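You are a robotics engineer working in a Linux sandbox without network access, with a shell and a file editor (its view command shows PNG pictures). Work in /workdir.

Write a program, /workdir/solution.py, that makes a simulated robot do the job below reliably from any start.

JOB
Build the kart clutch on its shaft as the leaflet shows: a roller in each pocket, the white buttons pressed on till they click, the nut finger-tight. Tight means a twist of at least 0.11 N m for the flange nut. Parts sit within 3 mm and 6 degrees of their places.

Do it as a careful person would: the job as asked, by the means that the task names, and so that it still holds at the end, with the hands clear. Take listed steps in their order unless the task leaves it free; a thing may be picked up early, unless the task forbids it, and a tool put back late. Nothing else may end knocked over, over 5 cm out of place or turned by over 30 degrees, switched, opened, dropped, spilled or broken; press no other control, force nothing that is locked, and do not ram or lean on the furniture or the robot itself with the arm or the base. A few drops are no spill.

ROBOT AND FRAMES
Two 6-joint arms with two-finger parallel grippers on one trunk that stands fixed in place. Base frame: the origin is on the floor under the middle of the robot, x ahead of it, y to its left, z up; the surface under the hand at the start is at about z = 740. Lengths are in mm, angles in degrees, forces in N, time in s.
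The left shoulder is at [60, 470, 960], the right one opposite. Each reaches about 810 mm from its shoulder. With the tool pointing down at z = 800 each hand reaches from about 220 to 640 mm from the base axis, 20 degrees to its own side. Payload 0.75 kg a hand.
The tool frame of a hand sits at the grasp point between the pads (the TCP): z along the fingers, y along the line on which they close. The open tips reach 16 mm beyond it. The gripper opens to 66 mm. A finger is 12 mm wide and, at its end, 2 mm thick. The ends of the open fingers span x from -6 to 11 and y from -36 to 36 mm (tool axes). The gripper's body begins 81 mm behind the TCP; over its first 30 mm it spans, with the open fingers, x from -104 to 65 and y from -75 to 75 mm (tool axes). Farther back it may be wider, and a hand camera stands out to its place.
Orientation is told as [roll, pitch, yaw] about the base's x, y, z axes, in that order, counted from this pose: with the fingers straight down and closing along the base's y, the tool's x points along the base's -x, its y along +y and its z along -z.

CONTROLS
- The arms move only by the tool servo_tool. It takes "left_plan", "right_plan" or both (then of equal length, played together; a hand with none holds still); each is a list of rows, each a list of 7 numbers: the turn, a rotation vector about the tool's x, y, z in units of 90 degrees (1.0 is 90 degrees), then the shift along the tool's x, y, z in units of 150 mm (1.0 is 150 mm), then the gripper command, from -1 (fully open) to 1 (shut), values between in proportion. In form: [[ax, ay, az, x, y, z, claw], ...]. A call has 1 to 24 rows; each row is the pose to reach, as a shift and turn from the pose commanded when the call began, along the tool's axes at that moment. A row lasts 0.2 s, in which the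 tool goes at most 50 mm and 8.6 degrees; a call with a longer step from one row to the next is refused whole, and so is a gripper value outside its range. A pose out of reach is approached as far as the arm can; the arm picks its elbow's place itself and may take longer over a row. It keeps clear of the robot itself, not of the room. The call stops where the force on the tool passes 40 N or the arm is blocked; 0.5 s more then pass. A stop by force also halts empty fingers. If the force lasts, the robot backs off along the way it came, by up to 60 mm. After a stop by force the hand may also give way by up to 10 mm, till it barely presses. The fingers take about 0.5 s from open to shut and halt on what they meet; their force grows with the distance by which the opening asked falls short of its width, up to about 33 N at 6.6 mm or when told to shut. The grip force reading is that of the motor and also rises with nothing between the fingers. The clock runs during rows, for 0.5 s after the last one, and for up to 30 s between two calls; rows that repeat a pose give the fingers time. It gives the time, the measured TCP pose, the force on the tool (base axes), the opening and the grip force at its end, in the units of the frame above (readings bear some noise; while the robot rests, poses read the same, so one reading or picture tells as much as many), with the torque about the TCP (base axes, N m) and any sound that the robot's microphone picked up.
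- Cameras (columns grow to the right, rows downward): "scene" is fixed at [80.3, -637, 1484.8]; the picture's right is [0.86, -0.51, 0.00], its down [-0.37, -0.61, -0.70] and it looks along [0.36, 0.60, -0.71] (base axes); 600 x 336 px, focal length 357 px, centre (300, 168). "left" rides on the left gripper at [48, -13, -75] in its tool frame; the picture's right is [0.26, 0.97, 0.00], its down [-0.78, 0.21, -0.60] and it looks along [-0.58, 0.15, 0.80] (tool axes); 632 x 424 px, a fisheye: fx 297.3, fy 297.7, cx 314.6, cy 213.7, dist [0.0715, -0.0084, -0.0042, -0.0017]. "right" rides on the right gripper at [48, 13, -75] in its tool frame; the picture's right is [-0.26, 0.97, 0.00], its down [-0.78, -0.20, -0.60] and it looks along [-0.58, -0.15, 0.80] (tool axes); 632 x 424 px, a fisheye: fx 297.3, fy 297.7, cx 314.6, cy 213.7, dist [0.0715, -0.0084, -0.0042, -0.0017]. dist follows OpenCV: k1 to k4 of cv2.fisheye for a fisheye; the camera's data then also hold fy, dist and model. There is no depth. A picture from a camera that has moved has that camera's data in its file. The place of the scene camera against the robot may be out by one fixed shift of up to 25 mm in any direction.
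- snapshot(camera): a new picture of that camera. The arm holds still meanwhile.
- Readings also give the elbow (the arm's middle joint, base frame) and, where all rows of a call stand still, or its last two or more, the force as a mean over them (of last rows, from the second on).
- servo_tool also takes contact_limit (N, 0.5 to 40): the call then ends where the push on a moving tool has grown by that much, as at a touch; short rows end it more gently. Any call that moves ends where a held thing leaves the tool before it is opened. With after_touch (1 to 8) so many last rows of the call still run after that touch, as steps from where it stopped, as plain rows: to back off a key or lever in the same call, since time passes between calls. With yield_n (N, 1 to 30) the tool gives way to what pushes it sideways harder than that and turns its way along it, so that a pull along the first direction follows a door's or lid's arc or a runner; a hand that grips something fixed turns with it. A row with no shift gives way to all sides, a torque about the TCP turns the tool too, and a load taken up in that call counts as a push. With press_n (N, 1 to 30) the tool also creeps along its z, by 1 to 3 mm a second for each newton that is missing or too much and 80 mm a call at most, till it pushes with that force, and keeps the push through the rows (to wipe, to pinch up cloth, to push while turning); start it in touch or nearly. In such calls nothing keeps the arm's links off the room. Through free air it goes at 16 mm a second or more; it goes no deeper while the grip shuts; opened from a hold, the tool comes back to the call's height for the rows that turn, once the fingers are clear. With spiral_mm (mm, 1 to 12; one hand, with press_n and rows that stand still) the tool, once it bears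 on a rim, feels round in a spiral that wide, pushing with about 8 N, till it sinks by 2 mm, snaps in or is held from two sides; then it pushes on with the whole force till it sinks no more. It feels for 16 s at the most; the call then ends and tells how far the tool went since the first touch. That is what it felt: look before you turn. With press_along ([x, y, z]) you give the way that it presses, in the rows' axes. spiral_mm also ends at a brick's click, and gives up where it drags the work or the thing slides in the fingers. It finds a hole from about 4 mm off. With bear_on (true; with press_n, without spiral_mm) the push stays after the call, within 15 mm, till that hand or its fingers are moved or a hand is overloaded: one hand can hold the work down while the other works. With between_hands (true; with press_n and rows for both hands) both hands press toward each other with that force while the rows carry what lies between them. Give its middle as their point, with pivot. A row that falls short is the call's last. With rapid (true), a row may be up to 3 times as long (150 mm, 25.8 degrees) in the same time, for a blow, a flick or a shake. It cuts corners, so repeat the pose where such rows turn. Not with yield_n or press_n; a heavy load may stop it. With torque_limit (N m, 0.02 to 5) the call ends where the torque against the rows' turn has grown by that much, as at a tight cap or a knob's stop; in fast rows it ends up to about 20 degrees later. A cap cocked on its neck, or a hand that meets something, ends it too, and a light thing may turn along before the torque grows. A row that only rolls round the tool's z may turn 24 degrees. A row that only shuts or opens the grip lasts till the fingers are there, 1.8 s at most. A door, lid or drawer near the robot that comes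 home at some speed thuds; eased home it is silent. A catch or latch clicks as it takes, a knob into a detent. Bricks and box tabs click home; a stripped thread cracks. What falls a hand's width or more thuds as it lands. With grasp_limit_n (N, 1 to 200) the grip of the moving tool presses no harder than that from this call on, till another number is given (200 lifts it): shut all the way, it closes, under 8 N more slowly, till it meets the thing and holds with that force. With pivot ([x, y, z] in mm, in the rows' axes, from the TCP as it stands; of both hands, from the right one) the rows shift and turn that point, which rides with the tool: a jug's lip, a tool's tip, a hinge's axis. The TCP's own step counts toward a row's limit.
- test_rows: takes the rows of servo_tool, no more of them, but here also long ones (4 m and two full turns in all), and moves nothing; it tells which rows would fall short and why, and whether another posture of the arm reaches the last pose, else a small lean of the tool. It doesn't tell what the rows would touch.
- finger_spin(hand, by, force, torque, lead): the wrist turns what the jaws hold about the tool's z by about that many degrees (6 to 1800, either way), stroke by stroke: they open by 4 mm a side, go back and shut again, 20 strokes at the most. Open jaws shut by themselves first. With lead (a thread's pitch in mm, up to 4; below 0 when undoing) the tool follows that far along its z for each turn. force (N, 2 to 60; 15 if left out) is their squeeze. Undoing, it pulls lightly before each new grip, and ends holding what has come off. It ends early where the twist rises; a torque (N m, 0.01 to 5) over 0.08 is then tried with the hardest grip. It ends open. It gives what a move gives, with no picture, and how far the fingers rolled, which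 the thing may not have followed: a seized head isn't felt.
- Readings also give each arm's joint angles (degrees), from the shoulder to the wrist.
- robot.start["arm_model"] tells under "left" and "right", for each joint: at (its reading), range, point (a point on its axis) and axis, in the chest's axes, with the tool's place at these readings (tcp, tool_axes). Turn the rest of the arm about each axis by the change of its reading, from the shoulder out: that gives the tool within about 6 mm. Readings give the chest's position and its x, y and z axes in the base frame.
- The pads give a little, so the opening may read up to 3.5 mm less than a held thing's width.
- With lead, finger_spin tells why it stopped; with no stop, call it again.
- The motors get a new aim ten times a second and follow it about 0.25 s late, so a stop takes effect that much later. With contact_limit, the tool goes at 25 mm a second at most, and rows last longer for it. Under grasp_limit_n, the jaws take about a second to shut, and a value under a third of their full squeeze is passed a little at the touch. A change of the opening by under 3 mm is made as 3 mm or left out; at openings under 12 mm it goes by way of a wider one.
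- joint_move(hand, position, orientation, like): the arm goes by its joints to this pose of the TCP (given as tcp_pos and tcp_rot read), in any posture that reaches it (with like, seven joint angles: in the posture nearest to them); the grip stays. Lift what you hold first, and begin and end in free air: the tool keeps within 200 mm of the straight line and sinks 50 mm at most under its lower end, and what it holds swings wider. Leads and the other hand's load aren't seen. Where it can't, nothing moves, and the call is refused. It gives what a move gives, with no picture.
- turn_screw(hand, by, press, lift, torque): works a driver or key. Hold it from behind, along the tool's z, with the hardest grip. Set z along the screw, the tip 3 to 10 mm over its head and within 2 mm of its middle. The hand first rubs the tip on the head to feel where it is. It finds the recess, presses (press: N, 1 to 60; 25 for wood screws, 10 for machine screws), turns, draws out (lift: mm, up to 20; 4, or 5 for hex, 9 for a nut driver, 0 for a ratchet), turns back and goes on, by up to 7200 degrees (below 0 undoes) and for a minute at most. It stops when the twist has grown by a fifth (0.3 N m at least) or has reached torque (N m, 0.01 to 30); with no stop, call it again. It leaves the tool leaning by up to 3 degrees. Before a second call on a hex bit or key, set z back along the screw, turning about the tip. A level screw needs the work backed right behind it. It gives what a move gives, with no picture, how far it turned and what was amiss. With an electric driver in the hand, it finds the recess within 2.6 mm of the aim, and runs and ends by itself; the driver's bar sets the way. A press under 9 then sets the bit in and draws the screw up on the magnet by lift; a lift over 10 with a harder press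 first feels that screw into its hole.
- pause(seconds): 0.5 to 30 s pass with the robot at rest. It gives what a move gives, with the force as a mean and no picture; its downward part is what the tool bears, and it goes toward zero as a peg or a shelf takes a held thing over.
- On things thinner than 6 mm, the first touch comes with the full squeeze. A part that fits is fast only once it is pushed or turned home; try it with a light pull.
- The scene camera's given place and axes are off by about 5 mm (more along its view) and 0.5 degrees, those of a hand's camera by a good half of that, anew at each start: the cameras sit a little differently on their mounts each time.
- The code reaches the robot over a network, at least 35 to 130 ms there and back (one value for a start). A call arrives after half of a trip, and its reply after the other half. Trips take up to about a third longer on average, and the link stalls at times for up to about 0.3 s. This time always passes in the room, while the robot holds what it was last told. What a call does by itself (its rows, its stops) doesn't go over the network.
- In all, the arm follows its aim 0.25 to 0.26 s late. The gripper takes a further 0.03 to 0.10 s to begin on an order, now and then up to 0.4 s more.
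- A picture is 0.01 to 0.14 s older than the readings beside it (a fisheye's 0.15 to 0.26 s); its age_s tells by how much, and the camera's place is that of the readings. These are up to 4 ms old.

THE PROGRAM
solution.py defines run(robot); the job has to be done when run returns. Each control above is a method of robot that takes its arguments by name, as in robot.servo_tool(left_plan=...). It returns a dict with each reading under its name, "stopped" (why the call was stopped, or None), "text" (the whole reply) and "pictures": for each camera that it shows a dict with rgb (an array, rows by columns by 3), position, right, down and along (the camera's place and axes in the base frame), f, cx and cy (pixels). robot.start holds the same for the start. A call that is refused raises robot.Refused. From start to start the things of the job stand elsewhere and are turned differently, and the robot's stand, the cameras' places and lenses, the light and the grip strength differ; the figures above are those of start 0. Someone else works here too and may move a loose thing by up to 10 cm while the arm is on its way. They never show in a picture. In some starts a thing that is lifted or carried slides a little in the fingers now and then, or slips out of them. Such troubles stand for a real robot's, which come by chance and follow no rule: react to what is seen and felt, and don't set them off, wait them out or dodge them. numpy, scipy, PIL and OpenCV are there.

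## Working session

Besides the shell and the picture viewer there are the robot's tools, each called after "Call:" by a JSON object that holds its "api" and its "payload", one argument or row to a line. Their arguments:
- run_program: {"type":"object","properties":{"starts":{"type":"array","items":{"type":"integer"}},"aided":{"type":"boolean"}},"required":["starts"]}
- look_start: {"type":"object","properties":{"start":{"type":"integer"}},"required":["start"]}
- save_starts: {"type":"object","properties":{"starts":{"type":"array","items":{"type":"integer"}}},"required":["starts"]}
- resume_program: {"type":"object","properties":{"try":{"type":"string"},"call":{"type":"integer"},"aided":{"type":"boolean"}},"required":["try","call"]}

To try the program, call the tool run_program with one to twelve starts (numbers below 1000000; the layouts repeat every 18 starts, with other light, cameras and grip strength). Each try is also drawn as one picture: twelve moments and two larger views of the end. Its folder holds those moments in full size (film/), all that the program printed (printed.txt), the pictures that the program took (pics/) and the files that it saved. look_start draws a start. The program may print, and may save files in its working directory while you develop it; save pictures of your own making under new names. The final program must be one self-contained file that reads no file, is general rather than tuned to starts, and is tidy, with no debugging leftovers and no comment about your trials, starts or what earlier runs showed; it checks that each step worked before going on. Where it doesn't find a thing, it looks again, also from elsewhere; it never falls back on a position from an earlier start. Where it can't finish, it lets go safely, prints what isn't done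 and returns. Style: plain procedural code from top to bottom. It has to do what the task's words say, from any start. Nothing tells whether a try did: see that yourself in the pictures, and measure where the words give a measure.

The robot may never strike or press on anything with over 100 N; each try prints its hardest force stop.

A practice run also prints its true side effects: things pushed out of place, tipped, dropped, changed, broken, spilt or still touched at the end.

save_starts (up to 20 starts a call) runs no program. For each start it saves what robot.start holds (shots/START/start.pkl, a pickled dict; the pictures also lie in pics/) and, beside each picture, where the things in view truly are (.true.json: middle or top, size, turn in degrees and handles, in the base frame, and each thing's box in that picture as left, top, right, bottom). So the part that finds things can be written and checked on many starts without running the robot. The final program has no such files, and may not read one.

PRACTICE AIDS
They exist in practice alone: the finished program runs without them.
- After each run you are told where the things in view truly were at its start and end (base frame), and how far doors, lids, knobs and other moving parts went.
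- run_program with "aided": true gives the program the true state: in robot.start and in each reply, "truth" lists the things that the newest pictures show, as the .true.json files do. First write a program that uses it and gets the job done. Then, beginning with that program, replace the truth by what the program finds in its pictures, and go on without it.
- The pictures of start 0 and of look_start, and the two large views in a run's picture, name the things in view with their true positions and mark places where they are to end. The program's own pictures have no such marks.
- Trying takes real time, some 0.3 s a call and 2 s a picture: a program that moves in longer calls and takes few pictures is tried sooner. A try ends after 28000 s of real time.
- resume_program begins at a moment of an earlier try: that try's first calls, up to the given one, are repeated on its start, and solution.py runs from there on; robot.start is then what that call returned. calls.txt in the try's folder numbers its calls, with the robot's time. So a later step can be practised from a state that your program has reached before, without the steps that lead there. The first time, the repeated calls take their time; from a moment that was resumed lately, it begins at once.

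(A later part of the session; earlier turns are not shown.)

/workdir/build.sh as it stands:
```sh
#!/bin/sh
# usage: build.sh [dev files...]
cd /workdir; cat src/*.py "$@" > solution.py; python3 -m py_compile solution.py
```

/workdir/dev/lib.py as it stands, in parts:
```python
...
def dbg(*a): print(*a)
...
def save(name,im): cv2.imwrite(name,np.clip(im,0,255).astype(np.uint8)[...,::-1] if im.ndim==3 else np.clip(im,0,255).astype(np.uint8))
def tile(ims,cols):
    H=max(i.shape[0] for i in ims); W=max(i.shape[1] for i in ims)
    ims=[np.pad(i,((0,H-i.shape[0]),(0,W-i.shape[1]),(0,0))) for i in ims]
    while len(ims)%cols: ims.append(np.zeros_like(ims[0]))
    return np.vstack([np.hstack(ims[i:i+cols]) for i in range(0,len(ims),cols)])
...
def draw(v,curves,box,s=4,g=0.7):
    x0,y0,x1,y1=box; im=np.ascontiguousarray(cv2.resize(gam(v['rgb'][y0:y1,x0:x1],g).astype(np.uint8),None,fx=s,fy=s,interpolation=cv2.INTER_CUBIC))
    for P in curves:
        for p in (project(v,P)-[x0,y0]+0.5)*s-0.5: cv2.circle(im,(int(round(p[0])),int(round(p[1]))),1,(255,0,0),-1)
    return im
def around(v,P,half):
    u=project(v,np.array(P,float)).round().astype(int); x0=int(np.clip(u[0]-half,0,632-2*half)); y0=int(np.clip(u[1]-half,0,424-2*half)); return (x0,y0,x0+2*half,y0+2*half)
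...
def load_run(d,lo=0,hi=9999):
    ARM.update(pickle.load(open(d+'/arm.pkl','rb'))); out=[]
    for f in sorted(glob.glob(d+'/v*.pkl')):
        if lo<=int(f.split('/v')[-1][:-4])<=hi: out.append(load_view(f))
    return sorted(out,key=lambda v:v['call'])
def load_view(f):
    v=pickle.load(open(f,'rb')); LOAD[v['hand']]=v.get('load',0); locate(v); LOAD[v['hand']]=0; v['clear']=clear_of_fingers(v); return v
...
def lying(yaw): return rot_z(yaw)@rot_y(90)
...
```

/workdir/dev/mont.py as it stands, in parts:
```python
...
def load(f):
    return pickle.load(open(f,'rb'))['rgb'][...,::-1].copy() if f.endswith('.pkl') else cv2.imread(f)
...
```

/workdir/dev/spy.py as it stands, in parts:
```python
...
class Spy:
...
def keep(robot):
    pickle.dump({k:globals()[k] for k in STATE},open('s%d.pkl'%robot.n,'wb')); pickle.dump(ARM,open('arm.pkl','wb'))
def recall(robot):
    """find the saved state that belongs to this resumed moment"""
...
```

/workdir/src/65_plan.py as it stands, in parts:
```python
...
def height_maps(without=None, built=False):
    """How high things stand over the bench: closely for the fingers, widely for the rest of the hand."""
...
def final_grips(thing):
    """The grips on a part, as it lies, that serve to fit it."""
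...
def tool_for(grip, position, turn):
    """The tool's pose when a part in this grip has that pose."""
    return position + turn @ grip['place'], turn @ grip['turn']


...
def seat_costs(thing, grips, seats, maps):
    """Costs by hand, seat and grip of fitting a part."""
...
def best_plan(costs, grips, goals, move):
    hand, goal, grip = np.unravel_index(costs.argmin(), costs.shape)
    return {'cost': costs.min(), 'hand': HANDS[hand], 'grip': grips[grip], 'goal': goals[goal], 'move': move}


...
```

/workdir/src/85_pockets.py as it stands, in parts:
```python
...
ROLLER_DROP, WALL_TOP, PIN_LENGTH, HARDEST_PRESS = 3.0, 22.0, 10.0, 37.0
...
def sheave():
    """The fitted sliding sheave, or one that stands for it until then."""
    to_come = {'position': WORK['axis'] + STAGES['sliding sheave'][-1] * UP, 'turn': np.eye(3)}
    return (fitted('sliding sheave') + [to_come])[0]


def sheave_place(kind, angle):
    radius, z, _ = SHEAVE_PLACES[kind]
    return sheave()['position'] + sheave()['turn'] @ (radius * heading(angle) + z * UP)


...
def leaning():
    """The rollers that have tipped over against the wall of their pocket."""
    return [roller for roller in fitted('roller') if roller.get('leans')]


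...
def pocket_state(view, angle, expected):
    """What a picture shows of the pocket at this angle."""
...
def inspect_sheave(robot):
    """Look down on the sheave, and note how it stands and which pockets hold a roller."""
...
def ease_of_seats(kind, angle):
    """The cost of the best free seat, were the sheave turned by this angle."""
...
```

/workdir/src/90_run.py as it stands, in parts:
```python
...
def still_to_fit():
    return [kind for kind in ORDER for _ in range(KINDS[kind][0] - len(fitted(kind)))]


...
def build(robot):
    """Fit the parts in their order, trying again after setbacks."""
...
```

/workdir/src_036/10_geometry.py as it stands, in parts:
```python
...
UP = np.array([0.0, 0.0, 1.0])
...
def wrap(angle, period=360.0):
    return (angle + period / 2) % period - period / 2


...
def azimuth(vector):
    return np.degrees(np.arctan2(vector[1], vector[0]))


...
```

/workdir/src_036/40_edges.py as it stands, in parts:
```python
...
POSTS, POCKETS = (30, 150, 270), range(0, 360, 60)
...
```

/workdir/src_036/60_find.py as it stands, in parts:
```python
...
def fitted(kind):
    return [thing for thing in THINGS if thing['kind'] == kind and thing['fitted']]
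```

Call:
{"api": "run_program", "payload": {
  "starts": [281,299,317,335,353,371,389,407],
  "aided": true
}}

```text
start 281: the program ran to its end; ended at 285 s after 113 calls; force stops 0; side effects: none; picture: runs/037_start281/film.png
truly, at the start (base frame, mm): shaft spacer middle [355.0, -49.0, 745.0], turned 38.0 degrees; fixed sheave middle [521.0, 141.0, 769.0], turned -2.0 degrees; idler bushing middle [629.0, 225.0, 747.0], turned 103.0 degrees; sliding sheave middle [603.0, 336.0, 756.0], turned -26.0 degrees; roller weight middle [602.0, -214.0, 757.0], turned -30.0 degrees; roller weight middle [581.0, -250.0, 757.0], turned -30.0 degrees; roller weight middle [560.0, -286.0, 757.0], turned -30.0 degrees; roller weight middle [645.0, -239.0, 757.0], turned -30.0 degrees; roller weight middle [624.0, -275.0, 757.0], turned -30.0 degrees; roller weight middle [603.0, -312.0, 757.0], turned -30.0 degrees; ramp plate middle [613.0, -464.0, 748.0], turned 17.0 degrees; thick washer middle [483.0, -334.0, 742.0], turned -84.0 degrees; slide button middle [330.0, -236.0, 746.0], turned -130.0 degrees; slide button middle [363.0, -126.0, 746.0], turned -142.0 degrees; slide button middle [621.0, -40.0, 746.0], turned 63.0 degrees; flange nut middle [423.0, 33.0, 747.0], turned 68.0 degrees
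truly, at the end (base frame, mm): shaft spacer middle [545.0, -60.0, 775.0], turned 84.0 degrees; fixed sheave middle [521.0, 141.0, 769.0], turned -2.0 degrees; idler bushing middle [629.0, 225.0, 747.0], turned 103.0 degrees; sliding sheave middle [603.0, 336.0, 756.0], turned -26.0 degrees; roller weight middle [581.0, -250.0, 757.0], turned -30.0 degrees; roller weight middle [560.0, -286.0, 757.0], turned -30.0 degrees; roller weight middle [645.0, -239.0, 757.0], turned -30.0 degrees; roller weight middle [624.0, -275.0, 757.0], turned -30.0 degrees; ramp plate middle [613.0, -464.0, 748.0], turned 17.0 degrees; thick washer middle [483.0, -334.0, 742.0], turned -84.0 degrees; slide button middle [330.0, -236.0, 746.0], turned -130.0 degrees; slide button middle [363.0, -126.0, 746.0], turned -142.0 degrees; slide button middle [425.0, -280.0, 746.0], turned 18.0 degrees; flange nut middle [423.0, 33.0, 747.0], turned 68.0 degrees; roller rest middle [603.0, -263.0, 746.0], turned -120.0 degrees; leaflet middle [843.0, -98.0, 873.0], turned -78.0 degrees
test over: button moved
not done: fixed sheave, idler, sliding sheave, roller, roller, roller, roller, roller, roller, button, button, button, ramp plate, washer, nut

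start 299: the program ran to its end; ended at 287 s after 114 calls; force stops 1, the hardest at 40 N; side effects: none; picture: runs/037_start299/film.png
truly, at the start (base frame, mm): shaft spacer middle [355.0, -49.0, 745.0], turned 38.0 degrees; fixed sheave middle [521.0, 141.0, 769.0], turned -2.0 degrees; idler bushing middle [629.0, 226.0, 747.0], turned 103.0 degrees; sliding sheave middle [603.0, 336.0, 756.0], turned -26.0 degrees; roller weight middle [602.0, -214.0, 757.0], turned -30.0 degrees; roller weight middle [581.0, -250.0, 757.0], turned -30.0 degrees; roller weight middle [560.0, -286.0, 757.0], turned -30.0 degrees; roller weight middle [645.0, -239.0, 757.0], turned -30.0 degrees; roller weight middle [624.0, -275.0, 757.0], turned -30.0 degrees; roller weight middle [603.0, -312.0, 757.0], turned -30.0 degrees; ramp plate middle [613.0, -464.0, 748.0], turned 17.0 degrees; thick washer middle [483.0, -334.0, 742.0], turned -84.0 degrees; slide button middle [330.0, -235.0, 746.0], turned -130.0 degrees; slide button middle [363.0, -126.0, 746.0], turned -142.0 degrees; slide button middle [621.0, -40.0, 746.0], turned 63.0 degrees; flange nut middle [423.0, 34.0, 747.0], turned 68.0 degrees
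truly, at the end (base frame, mm): shaft spacer middle [545.0, -60.0, 775.0], turned 38.0 degrees; fixed sheave middle [521.0, 141.0, 769.0], turned -2.0 degrees; idler bushing middle [629.0, 226.0, 747.0], turned 103.0 degrees; sliding sheave middle [603.0, 336.0, 756.0], turned -26.0 degrees; roller weight middle [581.0, -250.0, 757.0], turned -30.0 degrees; roller weight middle [560.0, -286.0, 757.0], turned -30.0 degrees; roller weight middle [645.0, -239.0, 757.0], turned -30.0 degrees; roller weight middle [624.0, -275.0, 757.0], turned -30.0 degrees; roller weight middle [603.0, -312.0, 757.0], turned -30.0 degrees; ramp plate middle [613.0, -464.0, 748.0], turned 17.0 degrees; thick washer middle [483.0, -334.0, 742.0], turned -84.0 degrees; slide button middle [330.0, -235.0, 746.0], turned -130.0 degrees; slide button middle [363.0, -126.0, 746.0], turned -142.0 degrees; slide button middle [424.0, -281.0, 746.0], turned -170.0 degrees; flange nut middle [423.0, 34.0, 747.0], turned 68.0 degrees; roller rest middle [603.0, -263.0, 746.0], turned -120.0 degrees
test over: button moved
not done: fixed sheave, idler, sliding sheave, roller, roller, roller, roller, roller, roller, button, button, button, ramp plate, washer, nut

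start 317: the program ran to its end; ended at 339 s after 125 calls; force stops 0; side effects: none; picture: runs/037_start317/film.png
truly, at the start (base frame, mm): shaft spacer middle [355.0, -49.0, 745.0], turned 38.0 degrees; fixed sheave middle [521.0, 141.0, 769.0], turned -2.0 degrees; idler bushing middle [629.0, 225.0, 747.0], turned 103.0 degrees; sliding sheave middle [603.0, 336.0, 756.0], turned -26.0 degrees; roller weight middle [602.0, -214.0, 757.0], turned -30.0 degrees; roller weight middle [581.0, -250.0, 757.0], turned -30.0 degrees; roller weight middle [560.0, -286.0, 757.0], turned -30.0 degrees; roller weight middle [645.0, -239.0, 757.0], turned -30.0 degrees; roller weight middle [624.0, -275.0, 757.0], turned -30.0 degrees; roller weight middle [603.0, -312.0, 757.0], turned -30.0 degrees; ramp plate middle [613.0, -464.0, 748.0], turned 17.0 degrees; thick washer middle [483.0, -334.0, 742.0], turned -84.0 degrees; slide button middle [330.0, -236.0, 746.0], turned -130.0 degrees; slide button middle [363.0, -126.0, 746.0], turned -142.0 degrees; slide button middle [621.0, -40.0, 746.0], turned 63.0 degrees; flange nut middle [423.0, 33.0, 747.0], turned 68.0 degrees
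truly, at the end (base frame, mm): shaft spacer middle [545.0, -60.0, 775.0], turned 99.0 degrees; fixed sheave middle [521.0, 141.0, 769.0], turned -2.0 degrees; idler bushing middle [629.0, 225.0, 747.0], turned 103.0 degrees; sliding sheave middle [603.0, 336.0, 756.0], turned -26.0 degrees; ramp plate middle [613.0, -464.0, 748.0], turned 17.0 degrees; thick washer middle [483.0, -334.0, 742.0], turned -84.0 degrees; slide button middle [330.0, -236.0, 746.0], turned -130.0 degrees; slide button middle [363.0, -126.0, 746.0], turned -142.0 degrees; slide button middle [385.0, 80.0, 746.0], turned -11.0 degrees; flange nut middle [425.0, 34.0, 747.0], turned 70.0 degrees; roller rest middle [603.0, -263.0, 746.0], turned -120.0 degrees
setback: the fingers met something over the button
test over: button moved
not done: fixed sheave, idler, sliding sheave, roller, roller, roller, roller, roller, roller, button, button, button, ramp plate, washer, nut

start 335: the program ran to its end; ended at 292 s after 112 calls; force stops 0; side effects: none; picture: runs/037_start335/film.png
truly, at the start (base frame, mm): shaft spacer middle [355.0, -49.0, 745.0], turned 38.0 degrees; fixed sheave middle [521.0, 141.0, 769.0], turned -2.0 degrees; idler bushing middle [629.0, 225.0, 747.0], turned 103.0 degrees; sliding sheave middle [603.0, 336.0, 756.0], turned -26.0 degrees; roller weight middle [602.0, -214.0, 757.0], turned -30.0 degrees; roller weight middle [581.0, -250.0, 757.0], turned -30.0 degrees; roller weight middle [560.0, -286.0, 757.0], turned -30.0 degrees; roller weight middle [645.0, -239.0, 757.0], turned -30.0 degrees; roller weight middle [624.0, -275.0, 757.0], turned -30.0 degrees; roller weight middle [603.0, -312.0, 757.0], turned -30.0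 degrees; ramp plate middle [613.0, -464.0, 748.0], turned 17.0 degrees; thick washer middle [483.0, -334.0, 742.0], turned -84.0 degrees; slide button middle [330.0, -236.0, 746.0], turned -130.0 degrees; slide button middle [363.0, -126.0, 746.0], turned -142.0 degrees; slide button middle [621.0, -40.0, 746.0], turned 63.0 degrees; flange nut middle [423.0, 33.0, 747.0], turned 68.0 degrees
truly, at the end (base frame, mm): shaft spacer middle [546.0, -60.0, 775.0], turned 84.0 degrees; fixed sheave middle [521.0, 141.0, 769.0], turned -2.0 degrees; idler bushing middle [629.0, 225.0, 747.0], turned 103.0 degrees; sliding sheave middle [603.0, 336.0, 756.0], turned -26.0 degrees; roller weight middle [602.0, -214.0, 757.0], turned -30.0 degrees; roller weight middle [581.0, -250.0, 757.0], turned -30.0 degrees; roller weight middle [560.0, -286.0, 757.0], turned -30.0 degrees; roller weight middle [645.0, -239.0, 757.0], turned -30.0 degrees; roller weight middle [624.0, -275.0, 757.0], turned -30.0 degrees; roller weight middle [603.0, -312.0, 757.0], turned -30.0 degrees; ramp plate middle [613.0, -464.0, 748.0], turned 17.0 degrees; thick washer middle [483.0, -334.0, 742.0], turned -84.0 degrees; slide button middle [330.0, -236.0, 746.0], turned -130.0 degrees; slide button middle [363.0, -126.0, 746.0], turned -142.0 degrees; slide button middle [427.0, -285.0, 746.0], turned 6.0 degrees; flange nut middle [423.0, 33.0, 747.0], turned 68.0 degrees
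test over: button moved
not done: fixed sheave, idler, sliding sheave, roller, roller, roller, roller, roller, roller, button, button, button, ramp plate, washer, nut

start 353: the program ran to its end; ended at 419 s after 148 calls; force stops 0; side effects: none; picture: runs/037_start353/film.png
truly, at the start (base frame, mm): shaft spacer middle [355.0, -49.0, 745.0], turned 38.0 degrees; fixed sheave middle [521.0, 141.0, 769.0], turned -2.0 degrees; idler bushing middle [629.0, 226.0, 747.0], turned 103.0 degrees; sliding sheave middle [603.0, 336.0, 756.0], turned -26.0 degrees; roller weight middle [602.0, -214.0, 757.0], turned -30.0 degrees; roller weight middle [581.0, -250.0, 757.0], turned -30.0 degrees; roller weight middle [560.0, -286.0, 757.0], turned -30.0 degrees; roller weight middle [645.0, -239.0, 757.0], turned -30.0 degrees; roller weight middle [624.0, -275.0, 757.0], turned -30.0 degrees; roller weight middle [603.0, -312.0, 757.0], turned -30.0 degrees; ramp plate middle [613.0, -464.0, 748.0], turned 17.0 degrees; thick washer middle [483.0, -334.0, 742.0], turned -84.0 degrees; slide button middle [330.0, -235.0, 746.0], turned -130.0 degrees; slide button middle [363.0, -126.0, 746.0], turned -142.0 degrees; flange nut middle [423.0, 34.0, 747.0], turned 68.0 degrees; roller rest middle [603.0, -263.0, 746.0], turned -120.0 degrees
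truly, at the end (base frame, mm): shaft spacer middle [545.0, -60.0, 775.0], turned 105.0 degrees; fixed sheave middle [521.0, 141.0, 769.0], turned -2.0 degrees; idler bushing middle [629.0, 226.0, 747.0], turned 103.0 degrees; sliding sheave middle [603.0, 336.0, 756.0], turned -26.0 degrees; roller weight middle [602.0, -214.0, 757.0], turned -30.0 degrees; roller weight middle [581.0, -250.0, 757.0], turned -30.0 degrees; roller weight middle [645.0, -239.0, 757.0], turned -30.0 degrees; roller weight middle [624.0, -275.0, 757.0], turned -30.0 degrees; roller weight middle [603.0, -312.0, 757.0], turned -30.0 degrees; ramp plate middle [613.0, -464.0, 748.0], turned 17.0 degrees; thick washer middle [483.0, -334.0, 742.0], turned -84.0 degrees; slide button middle [330.0, -235.0, 746.0], turned -130.0 degrees; slide button middle [363.0, -126.0, 746.0], turned -142.0 degrees; slide button middle [386.0, 78.0, 746.0], turned 164.0 degrees; flange nut middle [423.0, 34.0, 747.0], turned 68.0 degrees; roller rest middle [603.0, -263.0, 746.0], turned -120.0 degrees
setback: the right hand is held off its place
setback: the fingers met something over the button
test over: button moved
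not done: fixed sheave, idler, sliding sheave, roller, roller, roller, roller, roller, roller, button, button, button, ramp plate, washer, nut

start 371: the program ran to its end; ended at 368 s after 137 calls; force stops 0; side effects: none; picture: runs/037_start371/film.png
truly, at the start (base frame, mm): shaft spacer middle [355.0, -49.0, 745.0], turned 38.0 degrees; fixed sheave middle [521.0, 141.0, 769.0], turned -2.0 degrees; idler bushing middle [629.0, 225.0, 747.0], turned 103.0 degrees; sliding sheave middle [603.0, 336.0, 756.0], turned -26.0 degrees; roller weight middle [602.0, -214.0, 757.0], turned -30.0 degrees; roller weight middle [581.0, -250.0, 757.0], turned -30.0 degrees; roller weight middle [560.0, -286.0, 757.0], turned -30.0 degrees; roller weight middle [645.0, -239.0, 757.0], turned -30.0 degrees; roller weight middle [624.0, -275.0, 757.0], turned -30.0 degrees; roller weight middle [603.0, -312.0, 757.0], turned -30.0 degrees; ramp plate middle [613.0, -464.0, 748.0], turned 17.0 degrees; thick washer middle [483.0, -334.0, 742.0], turned -84.0 degrees; slide button middle [330.0, -236.0, 746.0], turned -130.0 degrees; slide button middle [363.0, -126.0, 746.0], turned -142.0 degrees; flange nut middle [423.0, 33.0, 747.0], turned 68.0 degrees; roller rest middle [603.0, -263.0, 746.0], turned -120.0 degrees
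truly, at the end (base frame, mm): shaft spacer middle [545.0, -60.0, 775.0], turned 54.0 degrees; fixed sheave middle [521.0, 141.0, 769.0], turned -2.0 degrees; idler bushing middle [629.0, 225.0, 747.0], turned 103.0 degrees; sliding sheave middle [603.0, 336.0, 756.0], turned -26.0 degrees; roller weight middle [581.0, -250.0, 757.0], turned -30.0 degrees; roller weight middle [560.0, -286.0, 757.0], turned -30.0 degrees; roller weight middle [645.0, -239.0, 757.0], turned -30.0 degrees; roller weight middle [624.0, -275.0, 757.0], turned -30.0 degrees; ramp plate middle [613.0, -464.0, 748.0], turned 17.0 degrees; thick washer middle [483.0, -334.0, 742.0], turned -84.0 degrees; slide button middle [330.0, -236.0, 746.0], turned -130.0 degrees; slide button middle [363.0, -126.0, 746.0], turned -142.0 degrees; slide button middle [426.0, -282.0, 746.0], turned 16.0 degrees; flange nut middle [423.0, 33.0, 747.0], turned 68.0 degrees; roller rest middle [603.0, -263.0, 746.0], turned -120.0 degrees; leaflet middle [843.0, -98.0, 873.0], turned -78.0 degrees
setback: the fingers met something over the button
setback: the right hand is held off its place
test over: button moved
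not done: fixed sheave, idler, sliding sheave, roller, roller, roller, roller, roller, roller, button, button, button, ramp plate, washer, nut

start 389: the program ran to its end; ended at 345 s after 131 calls; force stops 0; side effects: none; picture: runs/037_start389/film.png
truly, at the start (base frame, mm): shaft spacer middle [355.0, -49.0, 745.0], turned 38.0 degrees; fixed sheave middle [521.0, 141.0, 769.0], turned -2.0 degrees; idler bushing middle [629.0, 226.0, 747.0], turned 103.0 degrees; sliding sheave middle [603.0, 336.0, 756.0], turned -26.0 degrees; roller weight middle [602.0, -214.0, 757.0], turned -30.0 degrees; roller weight middle [581.0, -250.0, 757.0], turned -30.0 degrees; roller weight middle [560.0, -286.0, 757.0], turned -30.0 degrees; roller weight middle [645.0, -239.0, 757.0], turned -30.0 degrees; roller weight middle [624.0, -275.0, 757.0], turned -30.0 degrees; roller weight middle [603.0, -312.0, 757.0], turned -30.0 degrees; ramp plate middle [613.0, -464.0, 748.0], turned 17.0 degrees; thick washer middle [483.0, -334.0, 742.0], turned -84.0 degrees; slide button middle [330.0, -235.0, 746.0], turned -130.0 degrees; slide button middle [363.0, -126.0, 746.0], turned -142.0 degrees; slide button middle [621.0, -40.0, 746.0], turned 63.0 degrees; flange nut middle [423.0, 34.0, 747.0], turned 68.0 degrees
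truly, at the end (base frame, mm): shaft spacer middle [545.0, -60.0, 775.0], turned 158.0 degrees; fixed sheave middle [521.0, 141.0, 769.0], turned -2.0 degrees; idler bushing middle [629.0, 226.0, 747.0], turned 103.0 degrees; sliding sheave middle [603.0, 336.0, 756.0], turned -26.0 degrees; roller weight middle [602.0, -214.0, 757.0], turned -30.0 degrees; roller weight middle [581.0, -250.0, 757.0], turned -30.0 degrees; roller weight middle [560.0, -286.0, 757.0], turned -30.0 degrees; roller weight middle [645.0, -239.0, 757.0], turned -30.0 degrees; roller weight middle [624.0, -275.0, 757.0], turned -30.0 degrees; roller weight middle [603.0, -312.0, 757.0], turned -30.0 degrees; ramp plate middle [613.0, -464.0, 748.0], turned 17.0 degrees; thick washer middle [483.0, -334.0, 742.0], turned -84.0 degrees; slide button middle [330.0, -235.0, 746.0], turned -130.0 degrees; slide button middle [363.0, -126.0, 746.0], turned -142.0 degrees; slide button middle [425.0, -285.0, 746.0], turned -164.0 degrees; flange nut middle [423.0, 34.0, 747.0], turned 68.0 degrees
setback: the right hand is held off its place
test over: button moved
not done: fixed sheave, idler, sliding sheave, roller, roller, roller, roller, roller, roller, button, button, button, ramp plate, washer, nut

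start 407: the program ran to its end; ended at 279 s after 111 calls; force stops 0; side effects: none; picture: runs/037_start407/film.png
truly, at the start (base frame, mm): shaft spacer middle [355.0, -49.0, 745.0], turned 38.0 degrees; fixed sheave middle [521.0, 141.0, 769.0], turned -2.0 degrees; idler bushing middle [629.0, 225.0, 747.0], turned 103.0 degrees; sliding sheave middle [603.0, 336.0, 756.0], turned -26.0 degrees; roller weight middle [602.0, -214.0, 757.0], turned -30.0 degrees; roller weight middle [581.0, -250.0, 757.0], turned -30.0 degrees; roller weight middle [560.0, -286.0, 757.0], turned -30.0 degrees; roller weight middle [645.0, -239.0, 757.0], turned -30.0 degrees; roller weight middle [624.0, -275.0, 757.0], turned -30.0 degrees; roller weight middle [603.0, -312.0, 757.0], turned -30.0 degrees; ramp plate middle [613.0, -464.0, 748.0], turned 17.0 degrees; thick washer middle [483.0, -334.0, 742.0], turned -84.0 degrees; slide button middle [330.0, -236.0, 746.0], turned -130.0 degrees; slide button middle [363.0, -126.0, 746.0], turned -142.0 degrees; slide button middle [621.0, -40.0, 746.0], turned 63.0 degrees; flange nut middle [423.0, 33.0, 747.0], turned 68.0 degrees
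truly, at the end (base frame, mm): shaft spacer middle [545.0, -60.0, 775.0], turned 83.0 degrees; fixed sheave middle [521.0, 141.0, 769.0], turned -2.0 degrees; idler bushing middle [629.0, 225.0, 747.0], turned 103.0 degrees; sliding sheave middle [603.0, 336.0, 756.0], turned -26.0 degrees; roller weight middle [602.0, -214.0, 757.0], turned -30.0 degrees; roller weight middle [581.0, -250.0, 757.0], turned -30.0 degrees; roller weight middle [645.0, -239.0, 757.0], turned -30.0 degrees; roller weight middle [624.0, -275.0, 757.0], turned -30.0 degrees; roller weight middle [603.0, -312.0, 757.0], turned -30.0 degrees; ramp plate middle [613.0, -464.0, 748.0], turned 17.0 degrees; slide button middle [330.0, -236.0, 746.0], turned -130.0 degrees; slide button middle [363.0, -126.0, 746.0], turned -142.0 degrees; slide button middle [385.0, 79.0, 746.0], turned -19.0 degrees; flange nut middle [423.0, 33.0, 747.0], turned 68.0 degrees; roller rest middle [603.0, -263.0, 746.0], turned -120.0 degrees
test over: button moved
not done: fixed sheave, idler, sliding sheave, roller, roller, roller, roller, roller, roller, button, button, button, ramp plate, washer, nut
```

```bash
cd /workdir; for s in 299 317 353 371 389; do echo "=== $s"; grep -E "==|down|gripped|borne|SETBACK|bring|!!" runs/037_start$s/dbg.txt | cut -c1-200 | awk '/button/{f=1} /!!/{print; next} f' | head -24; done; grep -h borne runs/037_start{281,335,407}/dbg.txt
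```

```text
=== 299
90 == button right 7.78 shift 46/47 101/47
98 bring 3 [-0.7  0.2 -2. ]
101 down [-2.1  0.7 -0.9] [2.1 1.1 1.9] [ 26.3  70.6  44.5  67.3  39.8 -44.8]
102 borne 15.70 [-0.4 -0.3 -0.8] [5.  2.6 5.1] [ 26.3  70.4  45.   67.6  39.6 -45.2]
103 borne 11.50 [-0.9  0.6  0.2] [1.9 0.9 5.2] [ 26.3  70.4  45.   67.7  39.6 -45.1]
104   !! servo_tool stopped in row 3 (right hand): the force on the tool passed its limit at 40 N (the readings are from after the stop); the commanded pose is now the measured one stopped in row 3 (r
104 gripped 8.30
111 put down [-0.   0.6 -0.3]
=== 317
91 == button right 7.79 shift 44/47 68/47
94 == button right 7.77 shift 47/50 101/50
98 bring 0 [-0.4  0.9  0.2]
101 down [-2.5 -1.3 -9.8] [-4.2 -1.9  1.8] [ 25.9  70.7  43.9  70.5  41.  -53.2]
101 SETBACK the fingers met something over the button
105 == button right 7.75 shift 47/50 69/50
110 bring 1 [-0.7 -0.3 -0.5]
113 down [-2.1 -0.5 -2.9] [-3.4 -2.3  3.2] [ 26.4  69.6  48.   74.7  37.3 -54.2]
114 borne 15.50 [ 0.2  0.  -0.8] [-0.5  0.1  7.9] [ 26.5  69.8  47.7  74.3  37.3 -54.3]
115 borne 11.20 [ 0.2  0.2 -0.5] [-2.2 -1.6  8.5] [ 26.5  69.8  47.7  74.2  37.3 -53.9]
116 gripped 11.20
122 put down [-1.3 -0.9  0.3]
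=== 353
103 == button right 7.70 shift 45/47 68/47
114 bring 6 [-9.5 12.1  1.5]
114 SETBACK the right hand is held off its place
118 == button right 7.91 shift 47/48 103/48
123 bring 1 [-0.6  0.7 -2.1]
126 down [ -2.1  -1.7 -12.8] [-3.9 -1.9  2. ] [ 25.6  70.5  44.7  73.6  41.7 -57.7]
126 SETBACK the fingers met something over the button
130 == button right 7.67 shift 45/47 69/47
135 bring 1 [0.5 0.6 1. ]
136 down [-1.8  0.5 -0.9] [-4.6 -2.5  3. ] [ 26.7  68.7  48.4  69.6  36.7 -48.9]
137 borne 15.40 [ 0.4 -0.3 -0.9] [-5.4 -2.5  8.5] [ 26.7  68.8  48.6  70.2  36.4 -49.8]
138 borne 11.20 [ 0.   0.5 -0.4] [-3.2 -2.3  8.1] [ 26.7  68.8  48.6  70.5  36.5 -49.8]
139 gripped 11.20
145 put down [-3.1  0.7  1. ]
=== 371
90 == button right 7.81 shift 46/48 102/48
95 bring 0 [0.  0.9 0.2]
98 down [-0.9 -0.7 -5.5] [0.6 0.3 0.7] [ 26.1  70.6  43.7  67.4  41.4 -50.7]
98 SETBACK the fingers met something over the button
102 == button right 7.82 shift 47/48 100/48
113 bring 6 [-7.8 11.9  1.9]
113 SETBACK the right hand is held off its place
117 == button right 7.90 shift 45/46 103/46
122 bring 1 [-0.9  0.7 -0.2]
125 down [ 0.6 -0.9 -1.1] [-4.5 -2.3  4. ] [ 26.2  69.8  46.2  69.   40.2 -48.3]
126 borne 14.80 [ 0.2 -0.1 -0.9] [2.7 1.5 5.6] [ 26.1  70.   46.1  69.1  40.2 -48.6]
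127 borne 10.90 [-0.1 -0.2 -1.4] [2.3 1.2 4.5] [ 26.1  70.   46.1  69.2  40.3 -48.6]
128 gripped 10.90
134 put down [ 0.4 -0.8 -0.3]
=== 389
93 == button right 7.72 shift 45/47 68/47
105 bring 6 [-2.9  6.6  2.2]
105 SETBACK the right hand is held off its place
109 == button right 7.78 shift 47/49 101/49
116 bring 3 [-0.7 -0.5  0.6]
119 down [-0.6  0.1 -0.8] [1.5 0.5 1.7] [ 26.7  69.   48.8  72.7  36.7 -56.1]
120 borne 15.00 [-0.3 -0.  -0.9] [7.4 4.4 6. ] [ 26.8  68.9  49.1  72.8  36.4 -56.8]
121 borne 11.00 [-0.2 -0.5 -0.4] [4.2 1.6 6.7] [ 26.7  68.8  49.3  73.   36.4 -56.8]
122 gripped 11.00
128 put down [0.4 0.3 1.1]
102 borne 15.50 [-0.1 -0.3 -0.8] [1.5 1.1 6.9] [ 26.4  69.9  46.3  69.3  39.1 -52. ]
103 borne 11.80 [-0.2 -0.6 -1.1] [-0.6  0.5  7. ] [ 26.4  69.9  46.2  68.8  39.2 -51.8]
100 borne 15.40 [ 0.5 -0.1 -0.8] [-1.3  0.7  6.5] [ 26.4  69.2  47.3  68.4  38.8 -47.5]
101 borne 11.30 [ 0.2 -0.2 -1.3] [2.1 0.8 5.1] [ 26.4  69.3  47.3  68.5  38.9 -47.8]
100 borne 14.90 [ 0.1 -0.3 -1.3] [6.7 3.6 6.4] [ 26.7  68.9  48.3  70.   37.1 -49. ]
101 borne 11.20 [-0.5 -0.7 -1.6] [-2.3 -0.8  7.4] [ 26.6  68.9  48.2  69.5  37.5 -48.4]
```

```bash
cd /workdir; python3 - <<'E'
import pickle,numpy as np
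np.set_printoptions(precision=2,suppress=True,linewidth=200)
for d,cs in (('299',(103,104,106)),('353',(107,108,109,110,114)),('389',(98,99,100,105))):
  L={l[0]:l for l in pickle.load(open('runs/037_start%s/log.pkl'%d,'rb'))}
  for c in cs:
    if c in L:
        r=L[c][3]; print(d,c,L[c][1],r['right_tcp_pos'],r['right_joint angles'],r['right_contact_force'],r['right_ft_torque'],r['right_width'],r['right_grip_force'],r.get('heard'))
E
sed -n '/^10[45] /p' runs/037_start299/dbg.txt | cut -c1-400
```

```text
299 103 servo_tool [627.9, -57.5, 766.2] [26.3, 70.4, 0.0, 45.0, 67.7, 39.6, -45.2] [2.7, 1.9, 4.9] [0.08, 0.0, 0.01] 11.5 33.2 None
299 104 servo_tool [630.5, -59.0, 769.0] [26.2, 70.2, 0.0, 45.0, 67.6, 39.4, -45.1] [0.7, 0.1, 0.2] [-0.06, -0.1, 0.04] 8.3 33.3 None
353 107 servo_tool [626.8, -63.1, 775.1] [27.0, 66.0, 0.0, 51.3, 67.1, 35.1, -45.3] [-7.3, -5.6, 2.5] [0.21, 0.02, 0.19] 18.9 0.0 None
353 108 servo_tool [628.6, -63.4, 775.0] [27.0, 66.2, 0.0, 51.1, 66.9, 34.6, -44.9] [-3.4, -5.0, 2.3] [0.26, 0.02, 0.27] 18.9 0.2 None
353 109 servo_tool [629.0, -64.2, 773.4] [27.0, 66.0, 0.0, 51.5, 67.1, 33.9, -44.7] [8.0, 1.5, -3.2] [0.16, 0.13, 0.22] 18.9 0.0 None
353 110 servo_tool [629.0, -65.0, 773.0] [27.1, 65.8, 0.0, 52.0, 67.1, 33.5, -44.3] [8.3, 1.1, -2.3] [0.23, 0.07, 0.27] 18.9 0.1 None
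353 114 servo_tool [633.1, -70.2, 773.2] [27.6, 64.5, 0.0, 54.0, 65.2, 29.6, -40.9] [4.6, -2.5, -4.6] [0.2, 0.02, 0.25] 18.9 0.0 None
389 98 servo_tool [628.6, -59.3, 778.0] [26.7, 67.7, 0.0, 47.2, 64.7, 38.1, -44.6] [-7.3, -5.0, 3.4] [0.13, 0.03, 0.13] 18.6 0.1 None
389 99 servo_tool [626.9, -60.1, 771.6] [26.8, 68.0, 0.0, 47.9, 65.2, 37.6, -45.2] [-0.4, -1.9, 2.3] [0.09, 0.09, 0.21] 18.6 0.1 None
389 100 servo_tool [631.5, -58.7, 779.2] [26.7, 68.0, 0.0, 46.5, 64.3, 37.7, -44.4] [-2.6, -3.8, -2.1] [0.27, -0.12, 0.23] 18.6 0.0 None
389 105 servo_tool [628.8, -63.5, 772.4] [27.0, 66.6, 0.0, 50.5, 65.9, 34.7, -45.0] [4.5, -0.9, -3.0] [0.33, 0.04, 0.33] 18.6 0.0 None
104   !! servo_tool stopped in row 3 (right hand): the force on the tool passed its limit at 40 N (the readings are from after the stop); the commanded pose is now the measured one stopped in row 3 (right hand): the force on the tool passed its limit at 40 N (the readings are from after the stop); the commanded pose is now the measured one
104 gripped 8.30
```

```bash
cd /workdir; cat > dev/x18.py <<'E'

import traceback
RESUME=('036',284)
_advance18=advance
def advance(robot,kind):
    keep(robot)
    if kind!='roller' and not leaning() or robot.n>STOP: raise LookupError('test over')
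    _advance18(robot,kind)
STOP=150
def run(robot):
    robot=Spy(robot); recall(robot)
    try:
        inspect_sheave(robot); build(robot); print(still_to_fit(),[t['angle'] for t in leaning()])
    except Exception as e: dbg(traceback.format_exc()); print('CRASH',repr(e)[:200])
    finally: pickle.dump(robot.log,open('log.pkl','wb')); keep(robot)
E
./build.sh dev/spy.py dev/x18.py; sed -n '283,286p' runs/036_start233/calls.txt | cut -c1-120; ls runs/036_start233/s284.pkl
cat > dev/t_rr.py <<'E'
exec(open('/workdir/dev/lib.py').read())
def lean_of(R): return '%d/%d'%(wrap(azimuth(R[:,1])-90),np.degrees(np.arctan2(-R[2,0],-R[2,2])))
globals().update(pickle.load(open('runs/036_start233/s284.pkl','rb')))
v=load_view('runs/036_start233/v284.pkl'); print([pocket_state(v,a,a in (0,120,180)) for a in POCKETS])
for angle in POCKETS:
    roller=dict(fitted('roller')[0],angle=angle)
    flat = dict(roller, position=sheave_place('roller', angle) + (ROLLER_DROP + 2) * UP, turn=sheave()['turn'] @ lying(angle + 90))
    grips, seats = [dict(grip, width=18) for grip in final_grips(flat)], [(flat['position'], flat['turn'])]
    plan = best_plan(seat_costs(flat, grips, seats, height_maps(roller)), grips, seats, 'right')
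    print(angle,plan['hand'],plan['cost'],lean_of(tool_for(plan['grip'], *seats[0])[1]))
print(ease_of_seats('roller',0),ease_of_seats('button',0))
E
python3 dev/t_rr.py
```

```text
283 690.2 s servo_tool
284 690.4 s snapshot
285 695.5 s servo_tool
286 699.4 s servo_tool
runs/036_start233/s284.pkl
pocket 0 2.6634845269750644 1.0
pocket 120 4.8150954111581035 0.5795867443084717
pocket 180 7.365660438889289 0.3894125819206238
[2, 0, 1, 1, 0, 0]
0 left 0.5096433742205706 88/-10
60 left 0.4331149095781728 -31/10
120 right 0.430384493975588 28/10
180 right 0.430384493975588 88/10
240 left 0.9781419078581285 148/-35
300 right 0.7767384157254631 -151/-35
0.4095810541530611 0.867911113762044
```

Call:
{"api": "resume_program", "payload": {
  "try": "036_start233",
  "call": 284,
  "aided": true
}}

```text
start 233: the program ran to its end; ended at 1044 s after 175 calls; force stops 0; side effects: none; picture: runs/038_start233/film.png
truly, at the start (base frame, mm): shaft spacer middle [478.0, 279.0, 745.0], turned 116.0 degrees; fixed sheave middle [491.0, 148.0, 769.0], turned -170.0 degrees; idler bushing middle [330.0, 210.0, 747.0], turned -162.0 degrees; sliding sheave middle [358.0, 357.0, 756.0], turned 135.0 degrees; roller weight middle [279.0, -79.0, 757.0], turned 24.0 degrees; roller weight middle [297.0, -117.0, 757.0], turned 24.0 degrees; roller weight middle [314.0, -155.0, 757.0], turned 24.0 degrees; roller weight middle [325.0, -58.0, 757.0], turned 24.0 degrees; roller weight middle [342.0, -96.0, 757.0], turned 24.0 degrees; roller weight middle [359.0, -135.0, 757.0], turned 24.0 degrees; ramp plate middle [492.0, -436.0, 748.0], turned -173.0 degrees; thick washer middle [319.0, 66.0, 742.0], turned 38.0 degrees; slide button middle [618.0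, -167.0, 746.0], turned 129.0 degrees; slide button middle [315.0, -290.0, 746.0], turned 144.0 degrees; flange nut middle [290.0, -233.0, 747.0], turned 61.0 degrees; roller rest middle [320.0, -106.0, 746.0], turned -66.0 degrees
truly, at the end (base frame, mm): shaft spacer middle [445.0, -10.0, 775.0], turned 130.0 degrees; fixed sheave middle [446.0, -10.0, 809.0], turned -152.0 degrees; idler bushing middle [446.0, -9.0, 799.0], turned -95.0 degrees; sliding sheave middle [446.0, -10.0, 822.0], turned -166.0 degrees; roller weight middle [279.0, -79.0, 757.0], turned 24.0 degrees; roller weight middle [435.0, -42.0, 828.0], turned 100.0 degrees; roller weight middle [455.0, 22.0, 827.0], turned -106.0 degrees; roller weight middle [325.0, -58.0, 757.0], turned 24.0 degrees; roller weight middle [413.0, -19.0, 828.0], turned 37.0 degrees; roller weight middle [359.0, -135.0, 757.0], turned 24.0 degrees; ramp plate middle [492.0, -436.0, 748.0], turned -173.0 degrees; thick washer middle [319.0, 66.0, 742.0], turned 38.0 degrees; slide button middle [551.0, 363.0, 746.0], turned -64.0 degrees; slide button middle [618.0, -167.0, 746.0], turned 129.0 degrees; slide button middle [315.0, -290.0, 746.0], turned 144.0 degrees; flange nut middle [290.0, -233.0, 747.0], turned 61.0 degrees
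setback: the roller still leans on its wall
setback: the roller still leans on its wall
setback: the roller still leans on its wall
setback: the roller still leans on its wall
setback: the roller still leans on its wall
test over
['roller', 'roller', 'roller', 'button', 'button', 'button', 'ramp plate', 'washer', 'nut'] [120, 180]
```

```bash
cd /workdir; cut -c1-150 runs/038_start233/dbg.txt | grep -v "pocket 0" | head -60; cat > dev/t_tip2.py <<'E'
exec(open('/workdir/dev/lib.py').read())
d=sys.argv[1]; ims=[]
for v in load_run(d)[int(sys.argv[2]):int(sys.argv[3])]:
    T=v['truth']; s=[t for t in T if 'sliding' in t['name']]
    if not s: continue
    s=s[0]; print(v['call'],s['centre'],s.get('yaw'),[(t['centre'],t.get('tilt'),t.get('yaw')) for t in T if 'roller' in t['name'] and t['centre'][2]>800])
    ims.append(draw(v,[],around(v,np.array(s['centre'])+[2,0,3],130),1.5))
save('pics/tip.png',tile(ims,4))
E
python3 dev/t_tip2.py runs/038_start233 2 14 | cut -c1-230
```

```text
0 recalled 0.19
3 sheave [-0.5 -1.   0. ] 0.18 0.62
3 pocket 120 4.22 0.55
6 sheave [-0.3 -0.3  0. ] -0.13 0.55
6 pocket 120 6.37 0.44
9 sheave [-0.5 -1.   0. ] 0.19 0.60
9 pocket 120 4.90 0.59
9 == right 120 right 0.43 28/9
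13 sheave [-1.9 -0.9  0. ] -0.75 0.44
14 bring 0 [-0.1 -0.2  0.1]
17 down [-1.1 -1.8 -1.8] [0.2 0.3 1.3] [51.5 42.8 65.1 -0.9 62.2 28. ]
18 pinched 0.00
24 sheave [ 1.1 -0.2  0. ] -5.67 0.62
24 pocket 120 4.27 0.53
24 pocket 180 7.30 0.41
27 sheave [1.4 0.2 0. ] -0.09 0.56
27 pocket 120 5.97 0.41
30 sheave [ 0.8 -0.4  0. ] -0.03 0.62
30 pocket 120 4.73 0.55
30 pocket 180 7.02 0.41
30 SETBACK the roller still leans on its wall
37 sheave [ 0.9 -0.2  0. ] 0.07 0.62
37 pocket 120 4.41 0.51
37 pocket 180 7.51 0.41
40 sheave [1. 0. 0.] 0.07 0.56
40 pocket 120 5.96 0.41
40 pocket 180 6.43 0.39
43 sheave [ 1.  -0.1  0. ] -0.12 0.62
43 pocket 120 4.29 0.56
43 pocket 180 7.16 0.42
43 == right 120 right 0.59 -157/-24
48 sheave [ 0.8 -0.4  0. ] 0.03 0.60
50 bring 1 [-0.3 -0.1 -0.8]
52 down [-0.   1.3  0.1] [ 0.2 -0.2 -2.4] [  55.5   36.    81.6  -16.7   43.4 -130.6]
53 pinched 0.00
58 sheave [ 0.7 -0.4  0. ] -6.10 0.58
58 pocket 120 5.62 0.55
58 pocket 180 6.01 0.44
61 sheave [0.9 0.1 0. ] 0.35 0.56
61 pocket 120 6.23 0.41
64 sheave [ 1.  -0.9  0. ] -0.29 0.61
64 pocket 120 5.65 0.69
64 pocket 180 3.38 0.38
64 SETBACK the roller still leans on its wall
71 sheave [ 0.8 -0.4  0. ] 0.07 0.58
71 pocket 120 5.56 0.56
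71 pocket 180 5.95 0.44
74 sheave [1.  0.1 0. ] -0.04 0.55
74 pocket 120 6.36 0.41
77 sheave [ 1.  -0.8  0. ] -0.26 0.62
77 pocket 120 1.95 0.68
77 pocket 180 5.10 0.38
77 == right 180 right 0.43 76/10
81 sheave [-0. -1.  0.] -0.01 0.53
82 bring 0 [-0.1 -0.9 -2.5]
84 down [-1.1  0.2  0.9] [ 2.6  2.8 -1.8] [ 45.4  43.9  63.6   9.2  63.6 -30.1]
85 pinched 19.10
91 sheave [ 0.9 -0.8  0. ] 0.92 0.58
91 pocket 120 5.59 0.55
91 pocket 180 4.87 0.44
9 [444.0, -10.0, 822.0] -151.0 [([442.0, -44.0, 828.0], 41, 104.0), ([446.0, 26.0, 827.0], 90, -91.0), ([415.0, -28.0, 828.0], 138, 37.0)]
13 [444.0, -10.0, 822.0] -151.0 [([442.0, -44.0, 828.0], 41, 104.0), ([446.0, 26.0, 827.0], 90, -91.0), ([415.0, -28.0, 828.0], 138, 37.0)]
24 [446.0, -10.0, 822.0] -158.0 [([439.0, -43.0, 828.0], 47, 98.0), ([451.0, 25.0, 827.0], 90, -98.0), ([415.0, -23.0, 828.0], 144, 32.0)]
27 [446.0, -10.0, 822.0] -158.0 [([439.0, -43.0, 828.0], 47, 98.0), ([451.0, 25.0, 827.0], 90, -98.0), ([415.0, -23.0, 828.0], 144, 32.0)]
30 [446.0, -10.0, 822.0] -158.0 [([439.0, -43.0, 828.0], 47, 98.0), ([451.0, 25.0, 827.0], 90, -98.0), ([415.0, -23.0, 828.0], 144, 32.0)]
37 [446.0, -10.0, 822.0] -158.0 [([439.0, -43.0, 828.0], 47, 98.0), ([451.0, 25.0, 827.0], 90, -98.0), ([415.0, -23.0, 828.0], 144, 32.0)]
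40 [446.0, -10.0, 822.0] -158.0 [([439.0, -43.0, 828.0], 47, 98.0), ([451.0, 25.0, 827.0], 90, -98.0), ([415.0, -23.0, 828.0], 144, 32.0)]
43 [446.0, -10.0, 822.0] -158.0 [([439.0, -43.0, 828.0], 47, 98.0), ([451.0, 25.0, 827.0], 90, -98.0), ([415.0, -23.0, 828.0], 144, 32.0)]
48 [446.0, -10.0, 822.0] -158.0 [([439.0, -43.0, 828.0], 47, 98.0), ([451.0, 25.0, 827.0], 90, -98.0), ([415.0, -23.0, 828.0], 144, 32.0)]
58 [446.0, -10.0, 822.0] -164.0 [([436.0, -43.0, 828.0], 47, 99.0), ([454.0, 22.0, 827.0], 90, -104.0), ([413.0, -21.0, 828.0], 138, 25.0)]
61 [446.0, -10.0, 822.0] -164.0 [([436.0, -43.0, 828.0], 47, 99.0), ([454.0, 22.0, 827.0], 90, -104.0), ([413.0, -21.0, 828.0], 138, 25.0)]
64 [446.0, -10.0, 822.0] -164.0 [([436.0, -43.0, 828.0], 47, 99.0), ([454.0, 22.0, 827.0], 90, -104.0), ([413.0, -21.0, 828.0], 138, 25.0)]
```

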